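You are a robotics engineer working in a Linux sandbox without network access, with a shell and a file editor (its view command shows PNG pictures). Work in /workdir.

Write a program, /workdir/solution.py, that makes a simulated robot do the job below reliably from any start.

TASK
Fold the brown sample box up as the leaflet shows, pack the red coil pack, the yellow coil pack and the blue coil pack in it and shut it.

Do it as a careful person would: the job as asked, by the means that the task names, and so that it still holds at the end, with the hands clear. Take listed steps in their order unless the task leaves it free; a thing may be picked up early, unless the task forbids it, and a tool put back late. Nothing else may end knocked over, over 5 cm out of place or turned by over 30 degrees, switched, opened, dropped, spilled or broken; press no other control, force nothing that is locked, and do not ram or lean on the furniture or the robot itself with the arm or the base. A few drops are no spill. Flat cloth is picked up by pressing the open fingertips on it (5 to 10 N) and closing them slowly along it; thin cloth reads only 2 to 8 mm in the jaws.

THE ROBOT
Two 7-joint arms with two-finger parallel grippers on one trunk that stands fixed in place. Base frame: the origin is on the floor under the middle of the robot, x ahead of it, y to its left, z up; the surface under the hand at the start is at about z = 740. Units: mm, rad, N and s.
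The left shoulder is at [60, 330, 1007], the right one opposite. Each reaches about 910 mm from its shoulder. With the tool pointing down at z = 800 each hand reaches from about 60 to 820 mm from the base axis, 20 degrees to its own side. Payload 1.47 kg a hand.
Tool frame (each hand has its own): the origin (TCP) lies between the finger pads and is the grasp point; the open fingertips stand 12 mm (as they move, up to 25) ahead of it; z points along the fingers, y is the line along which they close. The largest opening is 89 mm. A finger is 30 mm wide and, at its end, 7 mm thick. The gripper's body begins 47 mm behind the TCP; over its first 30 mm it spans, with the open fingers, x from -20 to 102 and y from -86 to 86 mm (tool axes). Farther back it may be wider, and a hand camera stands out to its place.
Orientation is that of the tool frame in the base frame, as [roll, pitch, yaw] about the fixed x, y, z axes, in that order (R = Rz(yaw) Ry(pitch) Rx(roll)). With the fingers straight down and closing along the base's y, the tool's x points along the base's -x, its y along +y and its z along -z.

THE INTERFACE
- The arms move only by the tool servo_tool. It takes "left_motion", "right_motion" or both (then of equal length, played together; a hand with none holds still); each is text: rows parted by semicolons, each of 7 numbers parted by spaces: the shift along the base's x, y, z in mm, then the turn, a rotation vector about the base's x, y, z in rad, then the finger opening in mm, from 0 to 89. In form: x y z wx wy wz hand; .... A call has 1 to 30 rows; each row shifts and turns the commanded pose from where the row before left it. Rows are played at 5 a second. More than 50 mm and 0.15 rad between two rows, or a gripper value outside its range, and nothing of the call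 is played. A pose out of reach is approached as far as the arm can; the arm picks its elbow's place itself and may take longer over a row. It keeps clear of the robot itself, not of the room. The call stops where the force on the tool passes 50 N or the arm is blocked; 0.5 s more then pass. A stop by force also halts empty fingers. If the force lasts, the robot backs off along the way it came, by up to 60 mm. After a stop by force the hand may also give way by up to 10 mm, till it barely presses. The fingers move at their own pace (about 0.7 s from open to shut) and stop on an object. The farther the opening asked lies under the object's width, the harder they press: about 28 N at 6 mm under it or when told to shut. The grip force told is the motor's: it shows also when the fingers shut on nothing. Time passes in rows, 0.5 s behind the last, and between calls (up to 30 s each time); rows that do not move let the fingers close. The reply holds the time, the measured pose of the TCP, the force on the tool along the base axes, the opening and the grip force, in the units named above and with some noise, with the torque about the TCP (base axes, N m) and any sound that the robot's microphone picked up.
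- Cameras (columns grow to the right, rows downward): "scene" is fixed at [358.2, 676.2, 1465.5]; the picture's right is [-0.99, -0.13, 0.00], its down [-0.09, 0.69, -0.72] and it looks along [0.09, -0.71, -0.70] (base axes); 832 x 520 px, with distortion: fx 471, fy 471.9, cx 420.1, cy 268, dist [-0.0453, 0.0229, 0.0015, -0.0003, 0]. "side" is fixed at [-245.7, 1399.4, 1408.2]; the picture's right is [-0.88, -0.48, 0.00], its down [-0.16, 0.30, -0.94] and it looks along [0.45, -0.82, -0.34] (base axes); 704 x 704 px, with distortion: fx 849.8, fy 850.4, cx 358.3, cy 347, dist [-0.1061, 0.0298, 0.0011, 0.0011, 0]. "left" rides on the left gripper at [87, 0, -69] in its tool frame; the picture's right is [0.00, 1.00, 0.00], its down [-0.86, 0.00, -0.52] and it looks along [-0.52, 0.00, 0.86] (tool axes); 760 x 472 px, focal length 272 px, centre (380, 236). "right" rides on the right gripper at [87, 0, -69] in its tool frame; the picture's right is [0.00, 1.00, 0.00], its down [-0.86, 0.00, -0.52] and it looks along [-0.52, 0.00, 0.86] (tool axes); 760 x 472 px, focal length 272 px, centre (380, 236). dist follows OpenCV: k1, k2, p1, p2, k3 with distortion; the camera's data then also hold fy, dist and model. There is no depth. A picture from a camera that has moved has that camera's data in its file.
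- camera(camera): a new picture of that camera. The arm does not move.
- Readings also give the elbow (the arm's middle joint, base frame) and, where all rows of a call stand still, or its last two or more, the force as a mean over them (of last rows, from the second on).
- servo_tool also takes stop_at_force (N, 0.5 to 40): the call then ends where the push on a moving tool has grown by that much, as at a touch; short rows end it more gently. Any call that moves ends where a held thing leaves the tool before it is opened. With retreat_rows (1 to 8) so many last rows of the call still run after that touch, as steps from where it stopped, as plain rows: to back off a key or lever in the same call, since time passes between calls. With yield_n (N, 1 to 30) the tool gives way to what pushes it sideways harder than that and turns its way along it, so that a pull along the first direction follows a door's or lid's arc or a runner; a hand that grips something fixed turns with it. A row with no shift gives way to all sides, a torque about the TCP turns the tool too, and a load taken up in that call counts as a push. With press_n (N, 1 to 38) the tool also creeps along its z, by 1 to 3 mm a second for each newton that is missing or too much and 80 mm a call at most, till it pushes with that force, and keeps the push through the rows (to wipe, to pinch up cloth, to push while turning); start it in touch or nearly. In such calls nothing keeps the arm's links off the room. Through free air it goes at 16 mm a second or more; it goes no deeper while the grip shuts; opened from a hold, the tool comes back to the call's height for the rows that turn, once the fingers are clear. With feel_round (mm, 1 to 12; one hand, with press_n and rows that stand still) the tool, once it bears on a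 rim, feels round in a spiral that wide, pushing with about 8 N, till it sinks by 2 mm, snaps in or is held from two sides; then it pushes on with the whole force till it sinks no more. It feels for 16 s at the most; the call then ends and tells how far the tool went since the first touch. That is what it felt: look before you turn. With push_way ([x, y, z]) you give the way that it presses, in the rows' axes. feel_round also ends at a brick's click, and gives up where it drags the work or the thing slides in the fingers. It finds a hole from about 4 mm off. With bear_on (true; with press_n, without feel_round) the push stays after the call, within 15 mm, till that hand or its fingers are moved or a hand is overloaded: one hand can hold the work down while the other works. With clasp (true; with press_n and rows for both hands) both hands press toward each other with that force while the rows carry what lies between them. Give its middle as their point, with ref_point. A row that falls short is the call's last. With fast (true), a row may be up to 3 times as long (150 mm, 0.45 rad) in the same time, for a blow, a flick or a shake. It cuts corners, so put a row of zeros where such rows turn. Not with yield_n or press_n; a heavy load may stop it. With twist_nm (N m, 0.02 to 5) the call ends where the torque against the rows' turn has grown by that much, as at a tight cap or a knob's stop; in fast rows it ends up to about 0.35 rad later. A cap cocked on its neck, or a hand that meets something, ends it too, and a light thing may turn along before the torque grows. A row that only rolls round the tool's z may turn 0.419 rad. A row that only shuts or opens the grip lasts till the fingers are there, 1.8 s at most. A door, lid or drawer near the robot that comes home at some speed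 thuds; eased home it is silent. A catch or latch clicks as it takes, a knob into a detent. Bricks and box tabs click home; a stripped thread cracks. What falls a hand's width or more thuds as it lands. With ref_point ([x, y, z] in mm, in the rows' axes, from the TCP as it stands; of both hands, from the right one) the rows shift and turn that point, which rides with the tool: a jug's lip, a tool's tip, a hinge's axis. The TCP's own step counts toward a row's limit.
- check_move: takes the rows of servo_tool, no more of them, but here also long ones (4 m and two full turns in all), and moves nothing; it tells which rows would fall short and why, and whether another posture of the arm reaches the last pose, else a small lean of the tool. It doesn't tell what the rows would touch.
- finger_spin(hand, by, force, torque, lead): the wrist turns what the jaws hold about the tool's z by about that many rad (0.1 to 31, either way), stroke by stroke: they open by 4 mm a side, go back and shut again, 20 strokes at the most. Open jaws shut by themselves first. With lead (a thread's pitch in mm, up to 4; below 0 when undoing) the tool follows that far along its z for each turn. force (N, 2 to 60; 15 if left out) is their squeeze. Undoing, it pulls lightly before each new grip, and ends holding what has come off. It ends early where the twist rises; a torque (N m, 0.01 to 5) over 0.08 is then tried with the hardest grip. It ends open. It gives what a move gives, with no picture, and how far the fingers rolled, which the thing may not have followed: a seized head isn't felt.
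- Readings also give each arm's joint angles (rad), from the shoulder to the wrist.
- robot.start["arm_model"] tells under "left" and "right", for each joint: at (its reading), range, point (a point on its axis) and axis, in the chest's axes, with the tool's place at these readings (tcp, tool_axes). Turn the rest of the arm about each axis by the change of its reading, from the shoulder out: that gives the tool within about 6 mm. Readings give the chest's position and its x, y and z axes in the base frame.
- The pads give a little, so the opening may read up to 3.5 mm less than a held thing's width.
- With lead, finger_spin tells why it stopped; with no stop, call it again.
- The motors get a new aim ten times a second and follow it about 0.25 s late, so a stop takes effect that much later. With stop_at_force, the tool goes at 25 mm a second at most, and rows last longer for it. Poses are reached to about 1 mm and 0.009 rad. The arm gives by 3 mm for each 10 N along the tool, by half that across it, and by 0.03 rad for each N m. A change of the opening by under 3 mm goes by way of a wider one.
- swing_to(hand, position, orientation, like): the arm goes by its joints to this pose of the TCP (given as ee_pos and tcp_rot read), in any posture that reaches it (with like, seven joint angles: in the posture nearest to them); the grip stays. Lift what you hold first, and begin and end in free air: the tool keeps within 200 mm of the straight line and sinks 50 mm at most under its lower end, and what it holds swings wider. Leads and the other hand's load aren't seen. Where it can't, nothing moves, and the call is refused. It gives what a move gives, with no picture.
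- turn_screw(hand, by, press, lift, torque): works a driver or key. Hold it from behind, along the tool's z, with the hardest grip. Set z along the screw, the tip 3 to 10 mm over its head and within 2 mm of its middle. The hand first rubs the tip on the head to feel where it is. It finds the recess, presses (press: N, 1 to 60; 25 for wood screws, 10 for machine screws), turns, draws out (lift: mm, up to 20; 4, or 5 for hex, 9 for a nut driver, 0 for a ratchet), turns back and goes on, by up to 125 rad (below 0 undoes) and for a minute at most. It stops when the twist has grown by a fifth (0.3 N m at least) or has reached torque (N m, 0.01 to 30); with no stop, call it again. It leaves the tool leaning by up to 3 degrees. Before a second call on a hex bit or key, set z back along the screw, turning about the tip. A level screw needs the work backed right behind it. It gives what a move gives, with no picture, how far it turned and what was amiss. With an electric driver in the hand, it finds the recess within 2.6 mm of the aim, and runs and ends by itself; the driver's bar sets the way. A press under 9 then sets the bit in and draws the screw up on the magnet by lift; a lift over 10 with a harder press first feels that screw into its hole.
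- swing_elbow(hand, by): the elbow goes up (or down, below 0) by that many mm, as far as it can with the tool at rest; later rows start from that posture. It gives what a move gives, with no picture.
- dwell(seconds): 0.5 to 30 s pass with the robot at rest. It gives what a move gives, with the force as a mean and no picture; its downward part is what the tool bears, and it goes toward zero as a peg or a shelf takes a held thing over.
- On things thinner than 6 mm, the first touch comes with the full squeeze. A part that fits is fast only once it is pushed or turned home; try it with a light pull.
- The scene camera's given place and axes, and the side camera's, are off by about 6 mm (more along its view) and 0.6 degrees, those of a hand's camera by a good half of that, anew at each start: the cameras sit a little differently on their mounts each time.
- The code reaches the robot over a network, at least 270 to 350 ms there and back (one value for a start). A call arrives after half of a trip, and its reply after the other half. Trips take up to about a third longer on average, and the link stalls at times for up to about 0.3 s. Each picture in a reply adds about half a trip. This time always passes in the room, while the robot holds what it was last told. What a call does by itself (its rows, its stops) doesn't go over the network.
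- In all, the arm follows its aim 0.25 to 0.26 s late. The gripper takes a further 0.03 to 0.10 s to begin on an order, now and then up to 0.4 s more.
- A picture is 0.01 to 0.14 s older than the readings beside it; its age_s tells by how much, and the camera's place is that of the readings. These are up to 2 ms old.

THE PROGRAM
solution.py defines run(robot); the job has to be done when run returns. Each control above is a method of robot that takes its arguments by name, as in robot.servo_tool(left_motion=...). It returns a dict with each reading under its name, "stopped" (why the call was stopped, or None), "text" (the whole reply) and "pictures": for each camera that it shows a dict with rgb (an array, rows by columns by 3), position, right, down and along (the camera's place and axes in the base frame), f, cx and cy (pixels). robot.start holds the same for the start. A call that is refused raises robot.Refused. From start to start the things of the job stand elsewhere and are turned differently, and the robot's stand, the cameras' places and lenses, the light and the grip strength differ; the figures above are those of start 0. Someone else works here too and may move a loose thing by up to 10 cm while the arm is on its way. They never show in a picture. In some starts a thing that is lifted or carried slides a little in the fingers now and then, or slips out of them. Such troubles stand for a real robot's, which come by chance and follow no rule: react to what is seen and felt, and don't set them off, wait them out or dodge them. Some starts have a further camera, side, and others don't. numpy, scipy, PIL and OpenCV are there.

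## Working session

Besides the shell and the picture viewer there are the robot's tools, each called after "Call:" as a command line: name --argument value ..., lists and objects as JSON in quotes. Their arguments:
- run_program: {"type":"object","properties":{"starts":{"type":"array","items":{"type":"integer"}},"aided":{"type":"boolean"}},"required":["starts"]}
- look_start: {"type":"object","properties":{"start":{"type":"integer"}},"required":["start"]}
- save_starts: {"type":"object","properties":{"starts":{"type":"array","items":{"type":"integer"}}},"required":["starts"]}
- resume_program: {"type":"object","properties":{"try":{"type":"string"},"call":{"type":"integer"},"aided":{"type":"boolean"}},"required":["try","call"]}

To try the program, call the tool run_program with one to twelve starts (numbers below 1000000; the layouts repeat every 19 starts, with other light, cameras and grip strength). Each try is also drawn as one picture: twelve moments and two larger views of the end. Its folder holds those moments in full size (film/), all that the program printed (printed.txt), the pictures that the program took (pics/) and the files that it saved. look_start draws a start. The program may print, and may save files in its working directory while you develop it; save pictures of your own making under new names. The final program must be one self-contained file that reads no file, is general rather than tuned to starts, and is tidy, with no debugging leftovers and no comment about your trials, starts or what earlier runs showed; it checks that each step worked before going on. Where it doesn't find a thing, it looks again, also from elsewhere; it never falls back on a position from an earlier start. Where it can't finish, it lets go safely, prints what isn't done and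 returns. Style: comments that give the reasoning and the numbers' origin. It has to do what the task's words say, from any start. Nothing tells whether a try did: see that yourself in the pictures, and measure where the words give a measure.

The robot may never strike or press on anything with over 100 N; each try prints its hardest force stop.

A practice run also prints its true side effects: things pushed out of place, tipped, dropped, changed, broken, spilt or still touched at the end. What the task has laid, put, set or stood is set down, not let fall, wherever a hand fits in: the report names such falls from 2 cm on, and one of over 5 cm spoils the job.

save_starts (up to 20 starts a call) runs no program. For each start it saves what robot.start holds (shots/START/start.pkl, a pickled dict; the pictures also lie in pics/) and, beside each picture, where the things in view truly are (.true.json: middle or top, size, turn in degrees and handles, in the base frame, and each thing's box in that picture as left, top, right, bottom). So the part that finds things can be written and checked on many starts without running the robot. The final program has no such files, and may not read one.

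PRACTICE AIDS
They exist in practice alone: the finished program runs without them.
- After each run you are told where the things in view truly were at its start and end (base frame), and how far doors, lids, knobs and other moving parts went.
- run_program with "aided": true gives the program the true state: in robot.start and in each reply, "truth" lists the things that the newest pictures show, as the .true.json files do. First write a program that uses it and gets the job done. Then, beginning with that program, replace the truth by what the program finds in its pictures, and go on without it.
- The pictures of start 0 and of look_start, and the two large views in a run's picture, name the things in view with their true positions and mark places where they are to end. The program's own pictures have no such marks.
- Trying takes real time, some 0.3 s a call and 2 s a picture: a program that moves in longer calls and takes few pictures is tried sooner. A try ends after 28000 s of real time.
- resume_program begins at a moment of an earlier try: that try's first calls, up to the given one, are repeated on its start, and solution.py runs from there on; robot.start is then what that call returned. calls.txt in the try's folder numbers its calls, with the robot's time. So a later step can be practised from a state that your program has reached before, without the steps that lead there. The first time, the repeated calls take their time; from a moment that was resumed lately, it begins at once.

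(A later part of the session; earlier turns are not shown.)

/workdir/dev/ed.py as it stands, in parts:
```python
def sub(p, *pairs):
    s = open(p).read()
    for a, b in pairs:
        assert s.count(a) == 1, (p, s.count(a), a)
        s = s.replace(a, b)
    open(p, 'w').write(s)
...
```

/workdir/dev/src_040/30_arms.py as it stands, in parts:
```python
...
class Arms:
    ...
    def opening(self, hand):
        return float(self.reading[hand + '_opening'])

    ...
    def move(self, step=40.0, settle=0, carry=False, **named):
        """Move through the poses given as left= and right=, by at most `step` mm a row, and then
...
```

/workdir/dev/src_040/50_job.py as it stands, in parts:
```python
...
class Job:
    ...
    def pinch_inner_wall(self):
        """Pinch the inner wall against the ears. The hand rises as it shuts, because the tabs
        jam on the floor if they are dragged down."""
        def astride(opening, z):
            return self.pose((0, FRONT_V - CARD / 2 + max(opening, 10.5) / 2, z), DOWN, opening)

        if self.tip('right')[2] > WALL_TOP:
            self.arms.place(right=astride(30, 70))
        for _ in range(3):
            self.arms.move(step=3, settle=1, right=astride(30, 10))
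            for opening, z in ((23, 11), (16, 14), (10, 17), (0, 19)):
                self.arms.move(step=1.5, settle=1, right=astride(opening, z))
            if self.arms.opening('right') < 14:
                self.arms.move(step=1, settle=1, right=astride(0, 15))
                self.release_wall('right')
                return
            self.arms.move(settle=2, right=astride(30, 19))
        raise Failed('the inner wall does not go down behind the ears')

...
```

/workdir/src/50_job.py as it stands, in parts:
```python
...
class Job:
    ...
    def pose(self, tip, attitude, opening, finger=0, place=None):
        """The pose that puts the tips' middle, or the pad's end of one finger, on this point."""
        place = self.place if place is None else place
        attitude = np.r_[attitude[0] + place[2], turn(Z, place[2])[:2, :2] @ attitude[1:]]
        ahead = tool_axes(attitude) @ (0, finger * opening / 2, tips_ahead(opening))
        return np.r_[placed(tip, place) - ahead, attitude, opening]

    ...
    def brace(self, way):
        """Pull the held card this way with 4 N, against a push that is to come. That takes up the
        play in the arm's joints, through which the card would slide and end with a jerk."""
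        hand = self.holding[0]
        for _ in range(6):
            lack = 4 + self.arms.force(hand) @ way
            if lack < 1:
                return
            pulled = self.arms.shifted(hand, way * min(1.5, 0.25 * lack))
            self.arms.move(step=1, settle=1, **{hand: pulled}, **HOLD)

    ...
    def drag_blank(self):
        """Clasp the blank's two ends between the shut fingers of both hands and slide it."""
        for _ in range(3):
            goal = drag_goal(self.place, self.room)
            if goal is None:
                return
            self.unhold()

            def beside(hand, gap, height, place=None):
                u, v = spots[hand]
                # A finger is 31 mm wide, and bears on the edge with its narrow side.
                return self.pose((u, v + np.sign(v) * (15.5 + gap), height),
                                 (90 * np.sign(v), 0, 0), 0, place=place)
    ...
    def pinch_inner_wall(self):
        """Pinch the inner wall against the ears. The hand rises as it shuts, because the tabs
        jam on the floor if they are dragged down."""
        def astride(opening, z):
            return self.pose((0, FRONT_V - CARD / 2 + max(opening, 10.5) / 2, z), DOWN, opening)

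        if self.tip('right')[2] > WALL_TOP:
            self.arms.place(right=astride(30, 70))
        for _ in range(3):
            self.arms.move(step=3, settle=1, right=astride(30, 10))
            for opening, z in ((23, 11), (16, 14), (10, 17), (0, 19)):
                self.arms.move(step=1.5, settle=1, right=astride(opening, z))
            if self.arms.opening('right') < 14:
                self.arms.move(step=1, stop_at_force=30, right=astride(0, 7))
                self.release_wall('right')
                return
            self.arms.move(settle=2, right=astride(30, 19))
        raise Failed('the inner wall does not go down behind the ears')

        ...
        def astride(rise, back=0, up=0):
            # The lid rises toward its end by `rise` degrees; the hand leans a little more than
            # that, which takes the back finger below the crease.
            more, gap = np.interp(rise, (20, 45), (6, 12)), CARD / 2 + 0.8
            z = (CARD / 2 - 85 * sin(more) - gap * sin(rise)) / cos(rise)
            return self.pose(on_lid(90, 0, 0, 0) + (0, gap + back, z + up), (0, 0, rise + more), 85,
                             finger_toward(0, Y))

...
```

```bash
cd /workdir; cat > dev/fw.sh <<'E'
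#!/bin/bash
# front wall lines of a log
sed -e 's/J\[[^]]*\]//g' runs/$1/log.txt | grep -E "$2" | sed -e 's/l([^)]*) F([^)]*) o0  r/r/' -e 's/[lr][bf]e=[-0-9]*//g' -e 's/[lr]s=[-0-9]*//g' -e 's/stopped in row [0-9]* (right hand): the force on the tool changed by as much as was asked/STOP/' -e 's/; the commanded pose.*//' -e 's/stopped in row [0-9]* (right hand): the held thing.*/LEFT/' -e 's/_inner_wall//' | awk '{ $2=""; print }' | cut -c1-130
E
chmod +x dev/fw.sh; grep -c SPOIL runs/041*/log.txt; for s in 107 208 305 306 307 308; do echo == $s; dev/fw.sh 041_start$s "pinch_inner|press_wall|release_wall|STOP|FAILED" | tail -13 | grep -vE "press_wall.*,(5[89]|6[0-9]|8[0-9]|9[0-9])\.[0-9]\) F"; done
```

```text
runs/041_start107/log.txt:0
runs/041_start208/log.txt:1
runs/041_start303/log.txt:1
runs/041_start304/log.txt:1
runs/041_start305/log.txt:0
runs/041_start306/log.txt:1
runs/041_start307/log.txt:1
runs/041_start308/log.txt:0
== 107
188  pinch:1249 r(1.6,-84.5,12.3) F(2.9,1.6,0.5) o20 | bw=1 fw=89 iw=78 wt=86
189  pinch:1249 r(1.2,-85.8,14.2) F(2.7,3.0,-1.7) o17 | bw=1 fw=89 iw=92 wt=77
190  pinch:1249 r(0.8,-89.9,14.1) F(1.6,-2.4,-2.6) o9 | bw=1 fw=90 iw=109 wt=72
191  pinch:1251 r(1.0,-89.7,12.2) F(-3.7,-9.8,14.2) o9 | fw=90 iw=108 wt=72
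192  release_wall:934 r(0.7,-87.3,19.0) F(-0.1,-0.0,-0.8) o40 | fw=90 iw=102 wt=76
193  release_wall:935 r(0.1,-89.0,109.0) F(-0.6,0.1,0.8) o40 | fw=90 iw=102 wt=77
200  press_wall_top:1261 r(0.4,-83.4,50.5) F(-3.0,-4.7,14.6) o0 | fw=91 iw=96 wt=83 ! heard: click, click
STOP  2
== 208
195  pinch:1249 r(1.2,-85.0,14.3) F(0.1,0.7,1.1) o16 | fw=89 iw=96 wt=74
196  pinch:1249 r(0.8,-86.6,15.4) F(1.1,4.4,-1.9) o12 | bw=1 fw=90 iw=106 wt=70
197  pinch:1249 r(0.4,-87.6,18.1) F(1.8,2.7,-3.8) o9 | bw=1 fw=90 iw=107 wt=74
198  pinch:1251 r(0.7,-87.7,16.5) F(-7.4,-5.9,18.8) o9 | fw=90 iw=106 wt=74
199  release_wall:934 r(0.7,-88.1,19.0) F(-0.9,-0.5,-1.2) o40 | fw=90 iw=103 wt=76
200  release_wall:935 r(0.3,-90.1,109.3) F(-0.2,-0.6,-0.1) o40 | fw=90 iw=103 wt=76
207  press_wall_top:1261 r(-1.2,-83.4,50.3) F(-8.8,-7.4,22.5) o0 | fw=91 iw=90 wt=89 ! heard: click, click
208  press_wall_top:1262 r(-0.7,-85.0,77.5) F(-0.0,0.2,0.2) o0 | fw=89 iw=90 wt=90
STOP  2
== 305
199  pinch:1249 r(2.2,-85.7,12.4) F(3.6,1.8,-4.1) o18 | bw=1 fw=89 iw=86 wt=81
200  pinch:1249 r(2.2,-87.8,15.8) F(-1.1,0.7,-4.2) o13 | bw=2 fw=89 iw=103 wt=71
201  pinch:1249 r(2.3,-89.7,17.0) F(-0.8,-2.0,-7.5) o10 | bw=2 fw=90 iw=110 wt=70
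202  pinch:1251 r(3.1,-89.9,11.8) F(-3.8,-9.3,7.2) o9 | fw=90 iw=108 wt=72
203  release_wall:934 r(1.0,-88.2,20.8) F(0.2,-0.3,0.3) o40 | fw=90 iw=103 wt=76
204  release_wall:935 r(2.6,-87.6,110.1) F(-0.8,-0.2,0.1) o40 | fw=90 iw=103 wt=76
211  press_wall_top:1261 r(0.7,-82.0,49.7) F(-3.8,-5.9,15.8) o0 | fw=91 iw=94 wt=85 ! heard: click, click
STOP  2
== 306
200  pinch:1249 r(1.6,-86.6,11.4) F(1.1,-3.1,-2.8) o18 | bw=1 fw=89 iw=90 wt=78
201  pinch:1249 r(1.7,-88.4,14.8) F(2.2,-3.2,-2.8) o14 | bw=2 fw=89 iw=103 wt=71
202  pinch:1249 r(1.5,-90.4,14.8) F(1.6,-3.8,-5.4) o9 | bw=2 fw=90 iw=109 wt=71
203  pinch:1251 r(1.5,-90.5,9.4) F(-4.1,-10.4,9.5) o9 | fw=90 iw=108 wt=72
204  release_wall:934 r(0.8,-86.5,19.8) F(0.1,-0.1,0.3) o39 | fw=90 iw=105 wt=73
205  release_wall:935 r(1.0,-87.5,110.0) F(0.2,0.3,0.5) o39 | fw=90 iw=105 wt=74
212  press_wall_top:1261 r(0.4,-82.6,50.3) F(-6.7,-5.6,18.9) o0 | fw=91 iw=94 wt=85 ! heard: click, click
213  press_wall_top:1262 r(-0.2,-83.5,79.7) F(-0.1,-0.5,0.1) o0 | fw=89 iw=92 wt=87
STOP  2
== 307
195  pinch:1249 r(0.5,-85.5,13.0) F(0.1,-1.7,-1.8) o17 | fw=89 iw=103 wt=66
196  pinch:1249 r(0.4,-88.0,17.0) F(-0.4,0.4,-1.6) o11 | bw=2 fw=90 iw=108 wt=70
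197  pinch:1249 r(1.0,-88.8,18.7) F(2.0,2.6,-0.9) o9 | bw=1 fw=90 iw=110 wt=70
198  pinch:1251 r(1.1,-89.0,15.3) F(-4.1,-3.9,9.9) o9 | fw=90 iw=110 wt=70
199  release_wall:934 r(0.5,-89.1,20.3) F(-0.2,-0.0,0.2) o40 | fw=90 iw=108 wt=71
200  release_wall:935 r(1.0,-89.2,109.4) F(-0.4,-0.5,-0.4) o40 | fw=90 iw=108 wt=71
204  press_wall_top:1260 r(-0.5,-84.1,57.6) F(0.1,0.2,-0.1) o0 | fw=90 iw=108 wt=71
207  press_wall_top:1261 r(0.1,-83.5,51.4) F(-6.6,-5.0,15.0) o0 | fw=91 iw=99 wt=80 ! heard: click, click
STOP  2
== 308
192  pinch:1249 r(0.8,-82.6,13.0) F(2.9,5.3,0.1) o21 | bw=1 fw=89 iw=76 wt=87
193  pinch:1249 r(0.4,-86.6,14.5) F(1.9,4.0,-0.2) o14 | bw=1 fw=89 iw=103 wt=71
194  pinch:1249 r(0.4,-88.5,14.9) F(3.0,1.2,-0.1) o10 | bw=1 fw=90 iw=110 wt=70
195  pinch:1251 r(0.3,-88.8,13.0) F(-4.2,-7.8,12.0) o10 | fw=90 iw=109 wt=71
196  release_wall:934 r(0.8,-87.8,20.6) F(1.0,0.2,0.0) o40 | fw=90 iw=103 wt=76
197  release_wall:935 r(-0.5,-88.8,109.5) F(0.1,-0.5,0.6) o40 | fw=90 iw=102 wt=77
204  press_wall_top:1261 r(1.8,-83.0,50.4) F(-5.8,-5.2,19.1) o0 | fw=91 iw=91 wt=88 ! heard: click, click
205  press_wall_top:1262 r(1.3,-84.8,79.7) F(-0.4,-0.7,-0.1) o0 | fw=89 iw=90 wt=89
STOP  2
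```

```bash
cd /workdir; dev/fw.sh 041_start303 "SPOIL|_bad|pinch_inner|press_wall|release_wall|STOP|FAILED|LOOK.*fw=" | sed -n '5,62p'
```

```text
SPOILING 
176  _bad:1691 r(-1.5,-131.2,102.3) F(-0.3,-0.5,0.4) o89 | fw=52 iw=15 wt=48
177  _bad:1691 r(-0.5,-107.3,57.7) F(0.4,0.4,0.8) o89 | fw=52 iw=15 wt=48
178  _bad:1691 r(0.3,-108.7,58.1) F(0.3,-0.6,0.4) o89 | fw=52 iw=15 wt=48
179  _bad:1691 r(-0.3,-108.8,57.4) F(0.1,-0.3,0.0) o89 | fw=52 iw=15 wt=48
180  _bad:1692 r(-0.1,-62.7,70.8) F(1.4,-3.5,-2.4) o89 | fw=90 iw=15 wt=47
181  _bad:1693 r(-0.3,-68.8,65.0) F(1.2,-3.6,-1.9) o70 | fw=91 iw=15 wt=47
182  _bad:1697 r(-0.2,-63.8,51.7) F(0.0,-3.6,2.0) o67 | fw=91 iw=15 wt=47
183  _bad:1697 r(-0.2,-75.2,49.2) F(-0.4,-7.0,2.7) o56 | fw=81 iw=23 wt=51
184  _bad:1697 r(-0.1,-72.5,45.0) F(-3.3,-7.2,10.7) o55 | fw=84 iw=25 wt=55
185  _bad:1697 r(0.1,-71.8,42.4) F(-6.4,-7.1,16.2) o54 | fw=85 iw=26 wt=59
186  _bad:1697 r(0.2,-72.2,35.2) F(-3.4,-5.3,14.1) o53 | fw=84 iw=28 wt=68
187  _bad:1697 r(0.3,-71.9,28.8) F(-3.2,-1.5,12.6) o53 | fw=85 iw=34 wt=71
188  _bad:1697 r(0.3,-74.0,22.5) F(-1.2,-1.2,9.7) o51 | fw=85 iw=45 wt=69
189  pinch:1247 r(0.2,-78.1,13.9) F(0.7,-3.3,3.3) o44 | fw=85 iw=93 wt=37
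190  pinch:1249 r(0.0,-78.4,12.6) F(2.7,5.7,-0.4) o41 | fw=86 iw=106 wt=26
191  pinch:1249 r(-0.6,-79.0,14.1) F(3.7,11.2,0.0) o41 | bw=1 fw=85 iw=108 wt=24
192  pinch:1249 r(-0.9,-80.0,16.9) F(2.9,12.5,-1.1) o41 | bw=2 fw=85 iw=109 wt=23
193  pinch:1249 r(-0.8,-80.7,18.3) F(0.8,13.3,-1.6) o40 | bw=2 fw=84 iw=109 wt=22
194  pinch:1254 r(-0.5,-80.9,16.7) F(0.3,-3.9,-0.1) o39 | bw=2 fw=85 iw=117 wt=15
195  pinch:1247 r(-0.4,-81.8,10.6) F(-1.4,-8.0,2.0) o38 | fw=86 iw=121 wt=14
196  pinch:1249 r(-0.4,-81.9,10.0) F(1.4,1.2,0.1) o37 | fw=87 iw=123 wt=13
197  pinch:1249 r(-0.3,-81.3,13.4) F(3.2,8.2,0.2) o37 | bw=1 fw=86 iw=123 wt=13
198  pinch:1249 r(-0.5,-80.8,17.5) F(2.7,14.5,-2.5) o37 | bw=2 fw=86 iw=122 wt=13
199  pinch:1249 r(-0.7,-81.1,18.7) F(3.3,13.4,-2.8) o37 | bw=3 fw=86 iw=122 wt=13
200  pinch:1254 r(-0.4,-81.4,17.2) F(-1.0,-3.7,-0.5) o36 | bw=3 fw=86 iw=124 wt=12
201  pinch:1247 r(-0.2,-83.5,9.4) F(-2.5,-8.8,1.0) o29 | fw=90 iw=109 wt=42
202  pinch:1249 r(0.4,-87.0,9.5) F(-0.9,-8.7,0.8) o21 | fw=90 iw=113 wt=50
203  pinch:1249 r(0.3,-89.6,11.7) F(0.7,-4.5,-0.7) o15 | bw=1 fw=90 iw=116 wt=55
204  pinch:1249 r(0.4,-91.7,14.8) F(0.8,-5.5,0.7) o10 | bw=2 fw=90 iw=120 wt=59
205  pinch:1249 r(0.3,-91.9,15.3) F(1.6,-3.2,-0.5) o10 | bw=2 fw=90 iw=120 wt=60
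206  pinch:1251 r(0.6,-92.3,9.7) F(-1.4,-8.2,5.4) o9 | fw=90 iw=118 wt=61
207  release_wall:934 r(-0.1,-87.7,20.5) F(0.3,1.8,-0.5) o41 | fw=87 iw=96 wt=50
208  release_wall:935 r(0.1,-88.5,110.9) F(0.7,-0.5,-0.4) o40 | fw=52 iw=74 wt=36
LOOK  t437 r (383.7 127.2 -0.8) (187, 20) err u-0.1 v2.7 yaw0.2 fw=50.2 | fw=52 iw=74 wt=36
FAILED  rolled front wall springs open again
LOOK  t464 rl (383.3 125.8 -1.1) (348, 1) err u0.7 v1.2 yaw-0.1 fw=53.4 wt=20.3 iw=90.5 | fw=52 iw=74 wt=36
LOOK  t481 r (383.2 127.1 -0.9) (186, 0) err u-0.2 v2.5 yaw0.1 fw=53.1 wt=20.1 iw=89.6 | fw=52 iw=74 wt=36
253  pinch:1247 r(1.3,-78.9,13.3) F(0.4,-6.8,5.0) o32 | fw=90 iw=98 wt=52
254  pinch:1249 r(1.4,-82.4,11.8) F(-0.2,-6.2,3.6) o24 | fw=90 iw=106 wt=53
255  pinch:1249 r(1.0,-86.3,13.0) F(1.3,-2.2,-0.1) o17 | fw=90 iw=112 wt=55
256  pinch:1249 r(0.9,-89.5,14.7) F(2.4,-3.6,-2.7) o10 | bw=1 fw=90 iw=120 wt=59
257  pinch:1249 r(0.8,-89.6,16.3) F(3.1,-2.0,-4.6) o9 | bw=1 fw=90 iw=120 wt=59
258  pinch:1251 r(0.6,-89.8,13.0) F(-3.5,-9.5,15.0) o9 | fw=90 iw=119 wt=60
259  release_wall:934 r(0.0,-85.5,21.2) F(1.1,1.8,0.1) o40 | fw=87 iw=96 wt=50
260  release_wall:935 r(1.5,-86.5,110.3) F(-0.4,0.2,-0.2) o40 | fw=52 iw=74 wt=36
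LOOK  t549 r (384.5 128.3 -1.2) (182, 19) err u-0.1 v2.7 yaw-0.2 fw=50.8 | fw=52 iw=74 wt=36
FAILED  rolled front wall springs open again
LOOK  t578 rl (384.2 126.4 -1.4) (366, 2) err u0.5 v1.1 yaw-0.4 fw=53.2 wt=20.0 iw=90.5 | fw=52 iw=74 wt=36
LOOK  t595 r (384.1 127.9 -1.2) (184, 1) err u-0.3 v2.5 yaw-0.2 fw=52.9 wt=20.1 iw=89.4 | fw=52 iw=74 wt=36
307  pinch:1247 r(1.1,-79.8,10.6) F(0.4,-2.3,2.1) o31 | fw=90 iw=99 wt=51
308  pinch:1249 r(0.9,-84.2,9.0) F(0.7,-3.6,0.0) o22 | fw=89 iw=111 wt=52
309  pinch:1249 r(0.4,-88.4,11.2) F(1.7,-2.6,-2.0) o13 | bw=1 fw=90 iw=118 wt=56
310  pinch:1249 r(0.7,-89.6,15.6) F(0.6,-2.4,-4.0) o10 | bw=2 fw=90 iw=119 wt=59
311  pinch:1249 r(0.8,-90.0,16.2) F(-1.1,-1.2,-6.2) o10 | bw=2 fw=90 iw=120 wt=60
312  pinch:1251 r(1.4,-90.4,9.2) F(-0.6,-5.4,1.2) o9 | fw=90 iw=118 wt=61
313  release_wall:934 r(1.3,-88.9,20.9) F(1.4,0.9,1.4) o40 | fw=87 iw=100 wt=50
314  release_wall:935 r(-0.7,-88.5,109.9) F(0.1,-0.5,-0.6) o40 | fw=52 iw=74 wt=36
```

```bash
cd /workdir; for d in runs/03[3-7]_* runs/040_* runs/041_*; do echo -n "$(basename $d | sed s/start//):$(grep -c pinch_inner $d/log.txt) "; done; echo; dev/fw.sh 041_start304 "SPOIL|_bad|turn_inner|pinch_inner|FAILED" | sed -n '9,19p;30,52p'; dev/fw.sh 041_start308 "turn_inner"|tail -9
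```

```text
033_13:0 033_16:0 033_26:0 034_44:12 034_47:7 034_51:12 034_52:15 034_54:7 034_56:7 035_0:6 035_13:7 035_14:7 035_18:13 036_101:6 036_102:6 036_103:6 036_104:7 036_105:8 036_106:14 036_107:22 036_108:12 037_201:6 037_203:12 037_204:7 037_205:6 037_206:12 037_207:13 037_208:6 037_209:6 037_210:12 037_211:6 040_107:6 040_208:6 040_301:18 040_302:6 040_303:62 040_304:7 041_107:6 041_208:8 041_303:37 041_304:32 041_305:12 041_306:12 041_307:6 041_308:6 
188  _bad:1697 r(-1.2,-76.6,45.5) F(0.8,-7.3,0.2) o54 | fw=73 iw=31 wt=53
189  _bad:1697 r(-1.1,-74.4,42.6) F(-1.8,-7.4,5.3) o54 | fw=77 iw=32 wt=57
190  _bad:1697 r(-1.0,-72.8,40.1) F(-1.9,-5.5,9.2) o53 | fw=79 iw=32 wt=59
191  _bad:1697 r(-1.0,-70.6,37.3) F(-6.4,-4.8,15.2) o53 | fw=83 iw=32 wt=62
192  _bad:1697 r(-0.5,-70.6,30.2) F(-3.8,-1.2,14.2) o53 | fw=83 iw=41 wt=63
193  _bad:1697 r(-0.6,-71.2,26.1) F(-3.1,2.9,10.7) o52 | fw=84 iw=51 wt=59
194  pinch:1247 r(-0.6,-73.5,16.1) F(-0.8,2.6,3.1) o46 | fw=85 iw=87 wt=38
195  pinch:1249 r(-0.6,-73.7,15.8) F(0.9,6.0,1.4) o45 | fw=85 iw=96 wt=30
196  pinch:1249 r(-1.7,-77.1,15.9) F(3.5,11.5,-0.9) o43 | fw=85 iw=104 wt=22
197  pinch:1249 r(-2.1,-78.0,19.5) F(2.8,16.2,-0.8) o43 | bw=1 fw=84 iw=105 wt=20
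198  pinch:1249 r(-1.9,-78.5,20.9) F(2.7,13.3,-1.5) o43 | bw=2 fw=83 iw=105 wt=20
209  pinch:1249 r(-1.8,-79.9,20.1) F(3.4,14.4,-1.8) o40 | bw=3 fw=84 iw=119 wt=12
210  pinch:1249 r(-2.1,-80.1,20.9) F(2.6,14.9,-1.8) o40 | bw=3 fw=84 iw=119 wt=12
211  pinch:1254 r(-1.7,-80.6,18.7) F(-0.0,-2.8,0.5) o39 | bw=2 fw=84 iw=122 wt=10
FAILED  inner wall does not go down behind the ears
242  turn_down:1224 r(0.9,-135.5,101.4) F(0.4,-1.1,-0.6) o88 | fw=52 iw=71 wt=27
243  turn_down:1225 r(-0.6,-107.9,56.2) F(-0.4,0.3,0.4) o88 | fw=52 iw=71 wt=27
244  turn_down:1225 r(0.7,-108.3,57.6) F(-0.0,0.1,-0.6) o88 | fw=52 iw=71 wt=27
245  turn_down:1225 r(0.5,-109.0,58.5) F(0.2,-0.5,-0.8) o88 | fw=52 iw=71 wt=27
246  turn_down:1226 r(1.5,-63.3,74.0) F(0.7,-2.5,-1.6) o88 | fw=85 iw=71 wt=27
247  turn_down:1227 r(1.8,-76.2,60.8) F(0.5,-1.5,1.9) o50 | fw=86 iw=71 wt=27
248  turn_down:1233 r(0.2,-75.5,53.8) F(-0.2,-2.6,-1.3) o46 | fw=85 iw=71 wt=27
249  turn_down:1233 r(1.2,-74.4,48.6) F(-0.0,-2.3,0.8) o46 | fw=84 iw=71 wt=27
250  turn_down:1233 r(0.2,-72.5,40.6) F(1.0,-1.7,0.2) o46 | fw=85 iw=73 wt=35
251  turn_down:1233 r(1.4,-74.0,33.6) F(-1.0,-0.8,1.4) o42 | fw=85 iw=80 wt=40
252  turn_down:1233 r(1.4,-77.4,27.6) F(-2.3,-3.6,1.0) o47 | fw=77 iw=95 wt=12
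FAILED  finger has slipped off the inner wall
282  turn_down:1224 r(-0.6,-135.1,101.6) F(-0.9,-0.8,0.7) o88 | fw=52 iw=71 wt=26
283  turn_down:1225 r(-0.3,-107.9,56.4) F(0.8,0.4,0.5) o88 | fw=52 iw=71 wt=26
284  turn_down:1225 r(-0.1,-107.9,58.5) F(0.2,0.1,0.3) o88 | fw=52 iw=71 wt=26
285  turn_down:1225 r(-1.0,-108.5,56.6) F(0.6,-0.1,-0.2) o88 | fw=52 iw=71 wt=26
286  turn_down:1226 r(-1.1,-62.2,72.8) F(-0.5,-2.0,-2.6) o89 | fw=85 iw=71 wt=26
287  turn_down:1227 r(0.3,-77.7,59.4) F(0.6,-0.9,0.8) o50 | fw=82 iw=71 wt=26
288  turn_down:1233 r(0.3,-76.0,54.0) F(-1.6,-2.6,-0.4) o46 | fw=83 iw=71 wt=26
181  turn_down:1233 r(-0.5,-72.2,52.9) F(-1.3,-2.1,0.0) o46 | fw=90 iw=14 wt=57
182  turn_down:1233 r(-0.2,-71.4,46.4) F(1.1,-1.0,1.3) o46 | fw=89 iw=17 wt=69
183  turn_down:1233 r(-0.9,-69.4,39.1) F(-0.3,-0.6,2.5) o46 | fw=90 iw=20 wt=78
184  turn_down:1233 r(0.5,-71.2,33.7) F(-0.2,-2.1,2.8) o42 | fw=90 iw=22 wt=89
185  turn_down:1233 r(0.2,-72.6,27.2) F(1.7,-0.2,1.2) o40 | fw=90 iw=26 wt=96 ! LEFT
186  turn_down:1233 r(0.3,-72.6,27.1) F(0.8,-1.2,2.9) o40 | fw=90 iw=26 wt=96
187  turn_down:1233 r(0.4,-74.4,20.6) F(0.9,-0.1,0.7) o37 | fw=90 iw=38 wt=97 ! LEFT
188  turn_down:1233 r(0.5,-75.9,19.7) F(-0.1,-1.8,3.7) o34 | fw=89 iw=42 wt=97
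189  turn_down:1233 r(0.8,-78.0,16.6) F(-0.6,-1.9,5.7) o30 | fw=89 iw=49 wt=98
```

```bash
cd /workdir; for d in runs/034_* runs/036_* runs/037_* runs/040_* runs/041_*; do n=$(grep -c pinch_inner $d/log.txt); if [ $n -gt 8 ]; then echo -n "$(basename $d | sed s/start//): "; sed -e 's/J\[[^]]*\]//g' $d/log.txt | grep pinch_inner | grep -oE " r\([^)]*\) F\([^)]*\) o[0-9]+" | awk '{print $3}' | head -24 | tr '\n' ' '; echo; fi; done; dev/fw.sh 040_start301 "pinch_inner"; dev/fw.sh 041_start305 "pinch_inner"
```

```text
034_44: o32 o25 o23 o19 o18 o31 o31 o25 o20 o15 o10 o10 
034_51: o32 o25 o23 o19 o18 o31 o31 o25 o19 o15 o10 o10 
034_52: o31 o25 o21 o12 o10 o9 o30 o30 o30 o30 o23 o16 o11 o9 o9 
036_106: o31 o25 o22 o18 o17 o31 o31 o26 o24 o24 o19 o15 o10 o9 
036_107: o29 o24 o21 o18 o17 o30 o31 o31 o23 o18 o13 o9 o9 o30 o30 o30 o34 o22 o16 o12 o10 o10 
036_108: o31 o25 o22 o18 o17 o31 o32 o24 o19 o15 o10 o10 
037_203: o31 o25 o23 o18 o17 o31 o31 o24 o19 o14 o10 o10 
037_206: o32 o25 o23 o20 o19 o31 o31 o24 o20 o17 o9 o9 
037_207: o32 o25 o23 o20 o19 o31 o31 o24 o25 o21 o18 o14 o10 
037_210: o32 o25 o23 o20 o19 o31 o31 o24 o21 o17 o10 o10 
040_301: o32 o25 o23 o20 o19 o32 o32 o24 o21 o18 o17 o32 o32 o24 o20 o16 o10 o10 
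040_303: o53 o53 o53 o52 o51 o51 o51 o50 o48 o47 o47 o47 o48 o47 o46 o46 o46 o45 o32 o23 o24 o15 o10 o9 
041_303: o44 o41 o41 o41 o40 o39 o38 o37 o37 o37 o37 o36 o29 o21 o15 o10 o10 o9 o32 o24 o17 o10 o9 o9 
041_304: o46 o45 o43 o43 o43 o43 o41 o40 o40 o40 o40 o40 o40 o39 o39 o40 o40 o39 o30 o23 o16 o10 o9 o9 
041_305: o31 o25 o22 o19 o17 o31 o31 o22 o18 o13 o10 o9 
041_306: o47 o44 o43 o43 o40 o32 o32 o24 o18 o14 o9 o9 
192  pinch:1247 r(1.2,-78.3,14.0) F(-0.1,-4.6,7.3) o32 | fw=90 iw=48 wt=98
193  pinch:1249 r(1.2,-81.7,12.0) F(-0.3,-2.5,2.9) o25 | fw=90 iw=58 wt=98
194  pinch:1249 r(0.8,-83.2,12.8) F(3.1,3.1,0.1) o23 | bw=1 fw=89 iw=63 wt=96
195  pinch:1249 r(0.1,-84.9,15.6) F(3.1,5.2,0.0) o20 | bw=1 fw=89 iw=79 wt=86
196  pinch:1249 r(0.3,-85.3,17.0) F(3.3,4.5,0.8) o19 | bw=2 fw=89 iw=82 wt=83
197  pinch:1254 r(-0.5,-79.2,19.3) F(0.7,-3.0,2.4) o32 | fw=90 iw=62 wt=82
198  pinch:1247 r(0.0,-78.9,11.7) F(0.1,-3.4,4.1) o32 | fw=90 iw=62 wt=88
199  pinch:1249 r(-0.1,-83.0,10.7) F(2.1,-1.4,0.4) o24 | fw=89 iw=71 wt=88
200  pinch:1249 r(-0.2,-84.6,12.4) F(2.5,1.0,-3.3) o21 | bw=1 fw=89 iw=78 wt=86
201  pinch:1249 r(-0.4,-85.8,14.9) F(1.7,2.1,-3.5) o18 | bw=2 fw=89 iw=89 wt=79
202  pinch:1249 r(-0.4,-86.0,16.1) F(2.1,3.0,-3.3) o17 | bw=2 fw=89 iw=92 wt=77
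203  pinch:1254 r(-0.1,-78.7,20.2) F(0.6,-3.0,1.7) o32 | fw=90 iw=68 wt=76
204  pinch:1247 r(1.1,-79.1,12.0) F(-0.4,-2.7,3.5) o32 | fw=90 iw=68 wt=82
205  pinch:1249 r(1.1,-82.9,11.1) F(0.4,-2.9,0.2) o24 | fw=90 iw=76 wt=83
206  pinch:1249 r(1.0,-85.1,12.4) F(2.3,-0.3,-3.0) o20 | bw=1 fw=89 iw=82 wt=83
207  pinch:1249 r(1.0,-86.6,15.7) F(1.1,1.9,-2.3) o16 | bw=2 fw=89 iw=95 wt=75
208  pinch:1249 r(0.9,-89.9,14.9) F(2.4,-1.0,-5.4) o10 | bw=1 fw=90 iw=110 wt=70
209  pinch:1251 r(0.8,-90.1,12.5) F(1.7,-2.2,-2.4) o10 | fw=90 iw=109 wt=71
191  pinch:1247 r(3.1,-78.7,13.4) F(-0.2,-4.7,6.8) o31 | fw=90 iw=50 wt=97
192  pinch:1249 r(3.3,-81.9,12.3) F(0.0,-3.0,1.9) o25 | fw=90 iw=59 wt=97
193  pinch:1249 r(2.8,-83.3,13.6) F(2.7,0.9,-1.7) o22 | bw=1 fw=89 iw=66 wt=94
194  pinch:1249 r(2.7,-85.5,16.3) F(2.4,2.2,-3.1) o19 | bw=1 fw=89 iw=85 wt=81
195  pinch:1249 r(2.7,-86.1,17.3) F(0.7,2.0,-3.3) o17 | bw=2 fw=89 iw=91 wt=78
196  pinch:1254 r(2.8,-79.6,19.8) F(0.9,-3.0,0.7) o31 | fw=89 iw=68 wt=78
197  pinch:1247 r(2.9,-79.0,11.5) F(0.2,-3.2,4.3) o31 | fw=90 iw=67 wt=84
198  pinch:1249 r(2.8,-83.7,11.0) F(1.9,-3.6,1.6) o22 | fw=89 iw=76 wt=86
199  pinch:1249 r(2.2,-85.7,12.4) F(3.6,1.8,-4.1) o18 | bw=1 fw=89 iw=86 wt=81
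200  pinch:1249 r(2.2,-87.8,15.8) F(-1.1,0.7,-4.2) o13 | bw=2 fw=89 iw=103 wt=71
201  pinch:1249 r(2.3,-89.7,17.0) F(-0.8,-2.0,-7.5) o10 | bw=2 fw=90 iw=110 wt=70
202  pinch:1251 r(3.1,-89.9,11.8) F(-3.8,-9.3,7.2) o9 | fw=90 iw=108 wt=72
```

```bash
cd /workdir; python3 - <<'E'
exec(open('dev/ed.py').read())
sub('src/50_job.py',
("""                self.arms.move(step=1, stop_at_force=30, right=astride(0, 7))
""","""                self.arms.move(step=1, settle=1, right=astride(0, 15))
"""),
("""        for _ in range(3):
            self.arms.move(step=3, settle=1, right=astride(30, 10))
            for opening, z in""","""        for _ in range(6):
            self.arms.move(step=3, settle=1, right=astride(30, 10))
            if self.arms.opening('right') > 37:
                break                         # the wall is caught end on; a pinch would crush it
            for opening, z in"""),
("""        \"\"\"Pinch the inner wall against the ears. The hand rises as it shuts, because the tabs
        jam on the floor if they are dragged down.\"\"\"""",
"""        \"\"\"Pinch the inner wall against the ears. The hand rises as it shuts, because the tabs
        jam on the floor if they are dragged down; each pinch gets them a little farther.\"\"\""""),
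)
E
sed -n '/def fold_front_wall/,/def fold_back_ears/p' src/50_job.py | sed -n '24,125p'; cat src/20_vision.py | head -230
```

```text
        if self.box['front wall'] < 80:
            self.crease_wall_top()
            self.turn_inner_wall_down()
        self.box.update(dict.fromkeys(creases, 90.0))
        for _ in range(3):
            for work in (self.pinch_inner_wall, self.press_wall_top):
                work()
                self.inspect('right', SEE_FRONT, 'front wall')
                if self.box['front wall'] < 80:
                    raise Failed('the rolled front wall springs open again')
            if self.arms.clicks >= 2:
                break
        else:
            print('The front wall stands, but its tabs were not both heard to click home.')
        self.box.update({name: 90.0 for name in (*creases, 'left side', 'right side')})

    def crease_wall_top(self):
        """Push the inner wall over with the outer pad, so that it stays leaning over the tray."""
        def pad(point, opening=50):
            return self.pose(point, DOWN, opening, finger_toward(0, -Y))

        def at(angle):
            # Past the level, the finger's 5.5 mm thick end bears with its outer corner.
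            return pad(on_inner_wall(angle, 34) + Z * 5.5 * np.tan(np.radians(max(0, angle - 90))))

        self.arms.move(right=pad((0, -190, 120)))
        self.arms.place(right=pad((0, -190, 55)))
        self.arms.move(step=10, settle=1, right=[pad((0, -160, 60)), pad((0, -125, 80)), at(0)])
        for angles in ((15, 30, 45), (60, 75, 90), (100, 110), (120, 130)):
            self.arms.move(step=6, settle=1, right=[at(a) for a in angles])
            if self.arms.force('right')[2] > 18:
                break
        self.arms.wait(5)
        self.arms.move(step=15, settle=1, right=[at(a) for a in (105, 80, 50, 20, -10)]
                       + [pad((0, -140, 90)), pad((0, -165, 90), OPEN)])

    def turn_inner_wall_down(self):
        """The outer pad keeps the front wall up while the inner one, as the hand straightens,
        turns the inner wall down into the tray."""
        outer = finger_toward(0, -Y)

        def behind(v, z, opening=OPEN):
            return self.pose((0, v, z), (0, 0, -45), opening, outer)

        self.arms.move(right=behind(-165, 70))
        self.arms.place(right=behind(-140, 26))
        self.arms.move(step=8, settle=1, right=[behind(-115, 34), behind(-92.1, 41)])
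        self.arms.move(settle=2, right=[behind(-92.1, 41, opening) for opening in (80, 70, 60, 50)])
        # These openings span from the front wall to the point that is pushed. None changes by under
        # 3 mm, for then the fingers would open wide in between and slip past the wall's edge.
        for angle, lean, radius, opening in ((70, -33, 33, 46), (85, -24, 33, 46), (100, -16, 34.5, 46),
                                             (115, -10, 35, 42.8), (130, -5, 37.5, 39.5),
                                             (142, -2, 40, 35.5), (152, 0, 41, 30)):
            self.arms.move(step=4, settle=1, right=self.pose(on_inner_wall(angle, radius), (0, 0, lean),
                                                             opening, -outer))
            if self.arms.opening('right') > opening + 6:
                raise Failed('the finger has slipped off the inner wall')

    def pinch_inner_wall(self):
        """Pinch the inner wall against the ears. The hand rises as it shuts, because the tabs
        jam on the floor if they are dragged down; each pinch gets them a little farther."""
        def astride(opening, z):
            return self.pose((0, FRONT_V - CARD / 2 + max(opening, 10.5) / 2, z), DOWN, opening)

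        if self.tip('right')[2] > WALL_TOP:
            self.arms.place(right=astride(30, 70))
        for _ in range(6):
            self.arms.move(step=3, settle=1, right=astride(30, 10))
            if self.arms.opening('right') > 37:
                break                         # the wall is caught end on; a pinch would crush it
            for opening, z in ((23, 11), (16, 14), (10, 17), (0, 19)):
                self.arms.move(step=1.5, settle=1, right=astride(opening, z))
            if self.arms.opening('right') < 14:
                self.arms.move(step=1, settle=1, right=astride(0, 15))
                self.release_wall('right')
                return
            self.arms.move(settle=2, right=astride(30, 19))
        raise Failed('the inner wall does not go down behind the ears')

    def press_wall_top(self):
        """Pushing on the wall's top sends both tabs right into their slots, each with a click."""
        self.arms.move(right=self.pose((0, -85, 90), DOWN, 0), settle=2)
        self.arms.place(right=self.pose((0, -85, 60), DOWN, 0))
        self.arms.move(step=1.5, stop_at_force=35, right=self.arms.shifted('right', -20 * Z))
        self.arms.move(settle=1, right=self.arms.shifted('right', 40 * Z))

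    def fold_back_ears(self):
# ---------------------------------------------------------------------------------------------
# Seeing. Shapes are compared as shadows: what they hide of the table, seen from the camera.

CELL = 3.0                                    # mm a cell, in maps of the table
MAP_X, MAP_Y = np.arange(0, 1050, CELL), np.arange(-750, 900, CELL)
MAP_POINTS = np.stack(np.broadcast_arrays(MAP_X[None], MAP_Y[:, None], TABLE), -1)
# A camera's errors: turn (degrees) and shift (mm) on its mount, with the spreads that the robot's
# description gives; how far edges seem to swell (pixels); and its arm's offset in x and y (mm).
CAMERA_SPREAD = {'scene': np.array([0.6] * 3 + [6.0] * 3 + [0.7, 0.1, 0.1]),
                 **{hand: np.array([0.35] * 3 + [3.5] * 3 + [0.7, 1.0, 1.0]) for hand in HANDS}}


def is_table(rgb):
    r, g, b = np.moveaxis(rgb, -1, 0)
    return (g - r > 0.25 * (g + r) + 4) & (b < 1.4 * g)


def is_card(rgb):
    r, g, b = np.moveaxis(rgb, -1, 0)
    return (r > 0.95 * g) & (r < 2 * g) & (r - b > 0.12 * (r + b) + 7)


def cells(points):
    """Column and row in a map of the table."""
    return (points[..., :2] - (MAP_X[0], MAP_Y[0])) / CELL


def read_map(values, points):
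    column, row = np.moveaxis(np.round(cells(points)).astype(int), -1, 0)
    return values[np.clip(row, 0, len(MAP_Y) - 1), np.clip(column, 0, len(MAP_X) - 1)]


def painted(shapes):
    """A map that is 1 within any of these convex sets of points."""
    mask = np.zeros(MAP_POINTS.shape[:2], np.uint8)
    for points in shapes:
        hull = cv2.convexHull(np.round(cells(points) * 16).astype(np.int32))
        cv2.fillConvexPoly(mask, hull, 1, shift=4)
    return mask


class View:
    """One picture and the camera that took it."""

    def __init__(self, camera, picture):
        self.camera = camera
        self.rgb = cv2.GaussianBlur(np.asarray(picture['rgb'], np.float32), (0, 0), 0.6)
        if camera in HANDS:
            self.rgb[int(0.86 * len(self.rgb)):] = 0          # the gripper's own body
        self.position = np.array(picture['position'], float)
        self.axes = np.array([picture[key] for key in ('right', 'down', 'along')], float)
        self.focal = np.array([picture['f'], picture.get('fy', picture['f'])])
        self.centre = np.array([picture['cx'], picture['cy']])
        self.dist = np.array(picture.get('dist', np.zeros(5)), float)

    def mounted(self, state):
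        """The camera's true place and axes."""
        error = state[self.camera]
        return (self.position + error[3:6] @ self.axes + (*error[7:], 0),
                cv2.Rodrigues(np.radians(error[:3]))[0] @ self.axes)

    def pixels(self, state, points):
        position, axes = self.mounted(state)
        p = (points - position) @ axes.T
        depth = np.maximum(p[..., 2], 1.0)
        x, y = np.clip(p[..., 0] / depth, -3, 3), np.clip(p[..., 1] / depth, -3, 3)
        k1, k2, p1, p2, k3 = self.dist
        r2 = x * x + y * y
        radial = 1 + r2 * (k1 + r2 * (k2 + r2 * k3))
        bent = np.stack([x * radial + 2 * p1 * x * y + p2 * (r2 + 2 * x * x),
                         y * radial + 2 * p2 * x * y + p1 * (r2 + 2 * y * y)], -1)
        return np.where(p[..., 2:] > 1, bent * self.focal + self.centre, -1e4)

    def colours(self, pixels):
        """Colours at a 2-D array of pixels; black, which is no class, outside the picture."""
        return cv2.remap(self.rgb, pixels.astype(np.float32), None, cv2.INTER_LINEAR)

    def shadow(self, state, points):
        position, _ = self.mounted(state)
        height = position[2] - TABLE
        drop = np.maximum(position[2] - points[..., 2:], 0.1 * height)
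        flat = position + (points - position) * height / drop
        flat[..., 2] = TABLE
        return flat

    def on_table(self, state, pixels):
        """The points of the table that lie behind these pixels."""
        position, axes = self.mounted(state)
        rays = cv2.undistortPoints(((pixels - self.centre) / self.focal)[:, None], np.eye(3), self.dist)
        rays = np.c_[rays[:, 0], np.ones(len(pixels))] @ axes
        return position + rays * (position[2] - TABLE) / np.maximum(-rays[:, 2:], 0.05)

    def table_map(self, state):
        """The picture as if painted on the table."""
        return self.colours(self.pixels(state, MAP_POINTS))


def silhouette(state, view):
    """Points along the box's outline against the table: their panels, their places on the flat
    blank, and their pixels with the outward direction there."""
    rims, parts = [], []
    for k, corners in enumerate(box_corners(state)):
        flat = view.shadow(state, corners)
        first = cv2.convexHull(flat[:, :2].astype(np.float32), returnPoints=False)[:, 0]
        second = np.roll(first, -1)
        along = flat[second] - flat[first]
        along /= np.linalg.norm(along, axis=1, keepdims=True) + 1e-9
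        outward = np.cross(along, Z)
        rims.append((outward, (outward * flat[first]).sum(1)))
        for i, j, a, n in zip(first, second, along, outward):
            count = int(np.linalg.norm(corners[j] - corners[i]) / 4)
            if count:
                share = (np.arange(count)[:, None] + 0.5) / count
                parts.append((np.full(count, k),
                              CORNERS[k][i] + share * (CORNERS[k][j] - CORNERS[k][i]),
                              corners[i] + share * (corners[j] - corners[i]),
                              np.tile(a, (count, 1)), np.tile(n, (count, 1))))
    panel, local, points, along, outward = map(np.concatenate, zip(*parts))
    flat = view.shadow(state, points)
    # Only edges with 4 mm of table beside them count, which leaves out creases and slits.
    probes = flat + outward * np.array([0.2, 2.0, 4.0])[:, None, None]
    free = ~np.any([(probes @ normals.T < offsets).all(-1) for normals, offsets in rims], (0, 1))
    free &= read_map(state['table'], probes[-1]) > 0
    pixel = view.pixels(state, flat)
    tangent = view.pixels(state, flat + along) - pixel
    normal = tangent[:, ::-1] * (1, -1) / (np.linalg.norm(tangent, axis=1, keepdims=True) + 1e-9)
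    normal *= np.sign(((view.pixels(state, flat + outward) - pixel) * normal).sum(1))[:, None]
    free &= ((pixel > 4) & (pixel < np.array(view.rgb.shape[1::-1]) - 5)).all(1)
    return panel[free], local[free], pixel[free], normal[free]


def edge_marks(state, view, reach):
    """The silhouette's points for which card meets table within `reach` pixels, and where."""
    panel, local, pixel, normal = silhouette(state, view)
    if not len(panel):
        return panel, local, pixel, normal
    steps = np.arange(-reach - 3, reach + 3.1, 0.5)
    rgb = view.colours(pixel[:, None] + steps[:, None] * normal[:, None])
    green = rgb[..., 1] - rgb[..., 0]
    slope = green[:, 2:] - green[:, :-2]
    middle = slope[:, 5:-5]
    peak = (middle >= slope[:, 4:-6]) & (middle >= slope[:, 6:-4])
    strength = middle * (peak & is_card(rgb[:, :-12]) & is_table(rgb[:, 12:]))
    strength = strength / (1 + np.abs(steps[6:-6]) / reach)
    rows, best = np.arange(len(panel)), strength.argmax(1)
    a, b, c = (slope[rows, best + 5 + d] for d in (-1, 0, 1))
    offset = steps[best + 6] + 0.25 * (c - a) / np.maximum(2 * b - a - c, 1e-3)
    found = strength[rows, best] > 3
    return panel[found], local[found], (pixel + offset[:, None] * normal)[found], normal[found]


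def misses(state, views, marks):
    """How many pixels the model's outline lies outside each marked edge."""
    frames = panel_frames(state)
    R, t = (np.array([frames[name][i] for name in PANELS]) for i in (0, 1))
    result = []
    for view, (panel, local, pixel, normal) in zip(views, marks):
        points = np.einsum('nij,nj->ni', R[panel], local) + t[panel]
        result.append(((view.pixels(state, points) - pixel) * normal).sum(1) + state[view.camera][6])
    return np.concatenate(result)


def fit(state, views, spreads, reaches=(10, 5, 2.5)):
    """Fit the entries named in `spreads`, each tied to its old value by that much."""
    old = np.hstack([state[key] for key in spreads])
    scale = np.hstack(list(spreads.values()))
    ends = np.cumsum([np.size(spread) for spread in spreads.values()])

    def changed(p):
        parts = np.split(old + p * scale, ends[:-1])
        return {**state, **{key: v if len(v) > 1 else v[0] for key, v in zip(spreads, parts)}}

    p = np.zeros(len(old))
    for reach in reaches:
        marks = [edge_marks(changed(p), view, reach) for view in views]
        for _ in range(3):
            miss = misses(changed(p), views, marks)
            slopes = np.array([misses(changed(p + d), views, marks) - miss
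                               for d in np.eye(len(p)) * 0.01]) / 0.01
            # Cauchy weights, so that an edge of something else counts for little.
            weighted = slopes / (1 + (miss / (0.25 * reach)) ** 2)
            p -= np.linalg.solve(weighted @ slopes.T + np.eye(len(p)), weighted @ miss + p)
    return changed(p)


def agreement(state, views, panels=PANELS):
    """Counts of outline points of these panels that the pictures confirm and contradict."""
    chosen = [k for k, name in enumerate(PANELS) if name in panels]
    confirmed = contradicted = 0
    for view in views:
        panel, _, pixel, normal = silhouette(state, view)
        own = np.isin(panel, chosen)
        if own.any():
            rgb = view.colours(pixel[own, None] + np.array([[-2.5], [2.5]]) * normal[own, None])
            card, table = is_card(rgb), is_table(rgb)
            confirmed += (card[:, 0] & table[:, 1]).sum()
            contradicted += (table[:, 0] | card[:, 1]).sum()
    return int(confirmed), int(contradicted)


def evidence(state, view):
    """A map that speaks for the box where it is positive and against it where negative.

    Table that shows rules the box out, while other things than the box may be brown."""
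    rgb = view.table_map(state)
    return ((0.5 * is_card(rgb) - is_table(rgb)) * state['table']).astype(np.float32)


def shade(state, view):
    return painted([view.shadow(state, corners) for corners in box_corners(state)])


def scan(state, views, choices):
    """Of these sets of angles, the one that suits the pictures best; the old one if none is better."""
    maps = [evidence(state, view) for view in views]

    def score(choice):
        return (sum((shade({**state, **choice}, view) * m).sum() for view, m in zip(views, maps))
                - 0.1 * sum(abs(angle - state[name]) for name, angle in choice.items()))

    return {**state, **max([{}, *choices], key=score)}


def search(state, views, yaws, radius):
    """The place within `radius` where the box as it is folded suits the pictures best."""
    maps = [evidence(state, view) for view in views]
    shifts = np.arange(-int(radius / CELL), int(radius / CELL) + 1)
    best, found = -np.inf, state
    for yaw in yaws:
        score = 0
```

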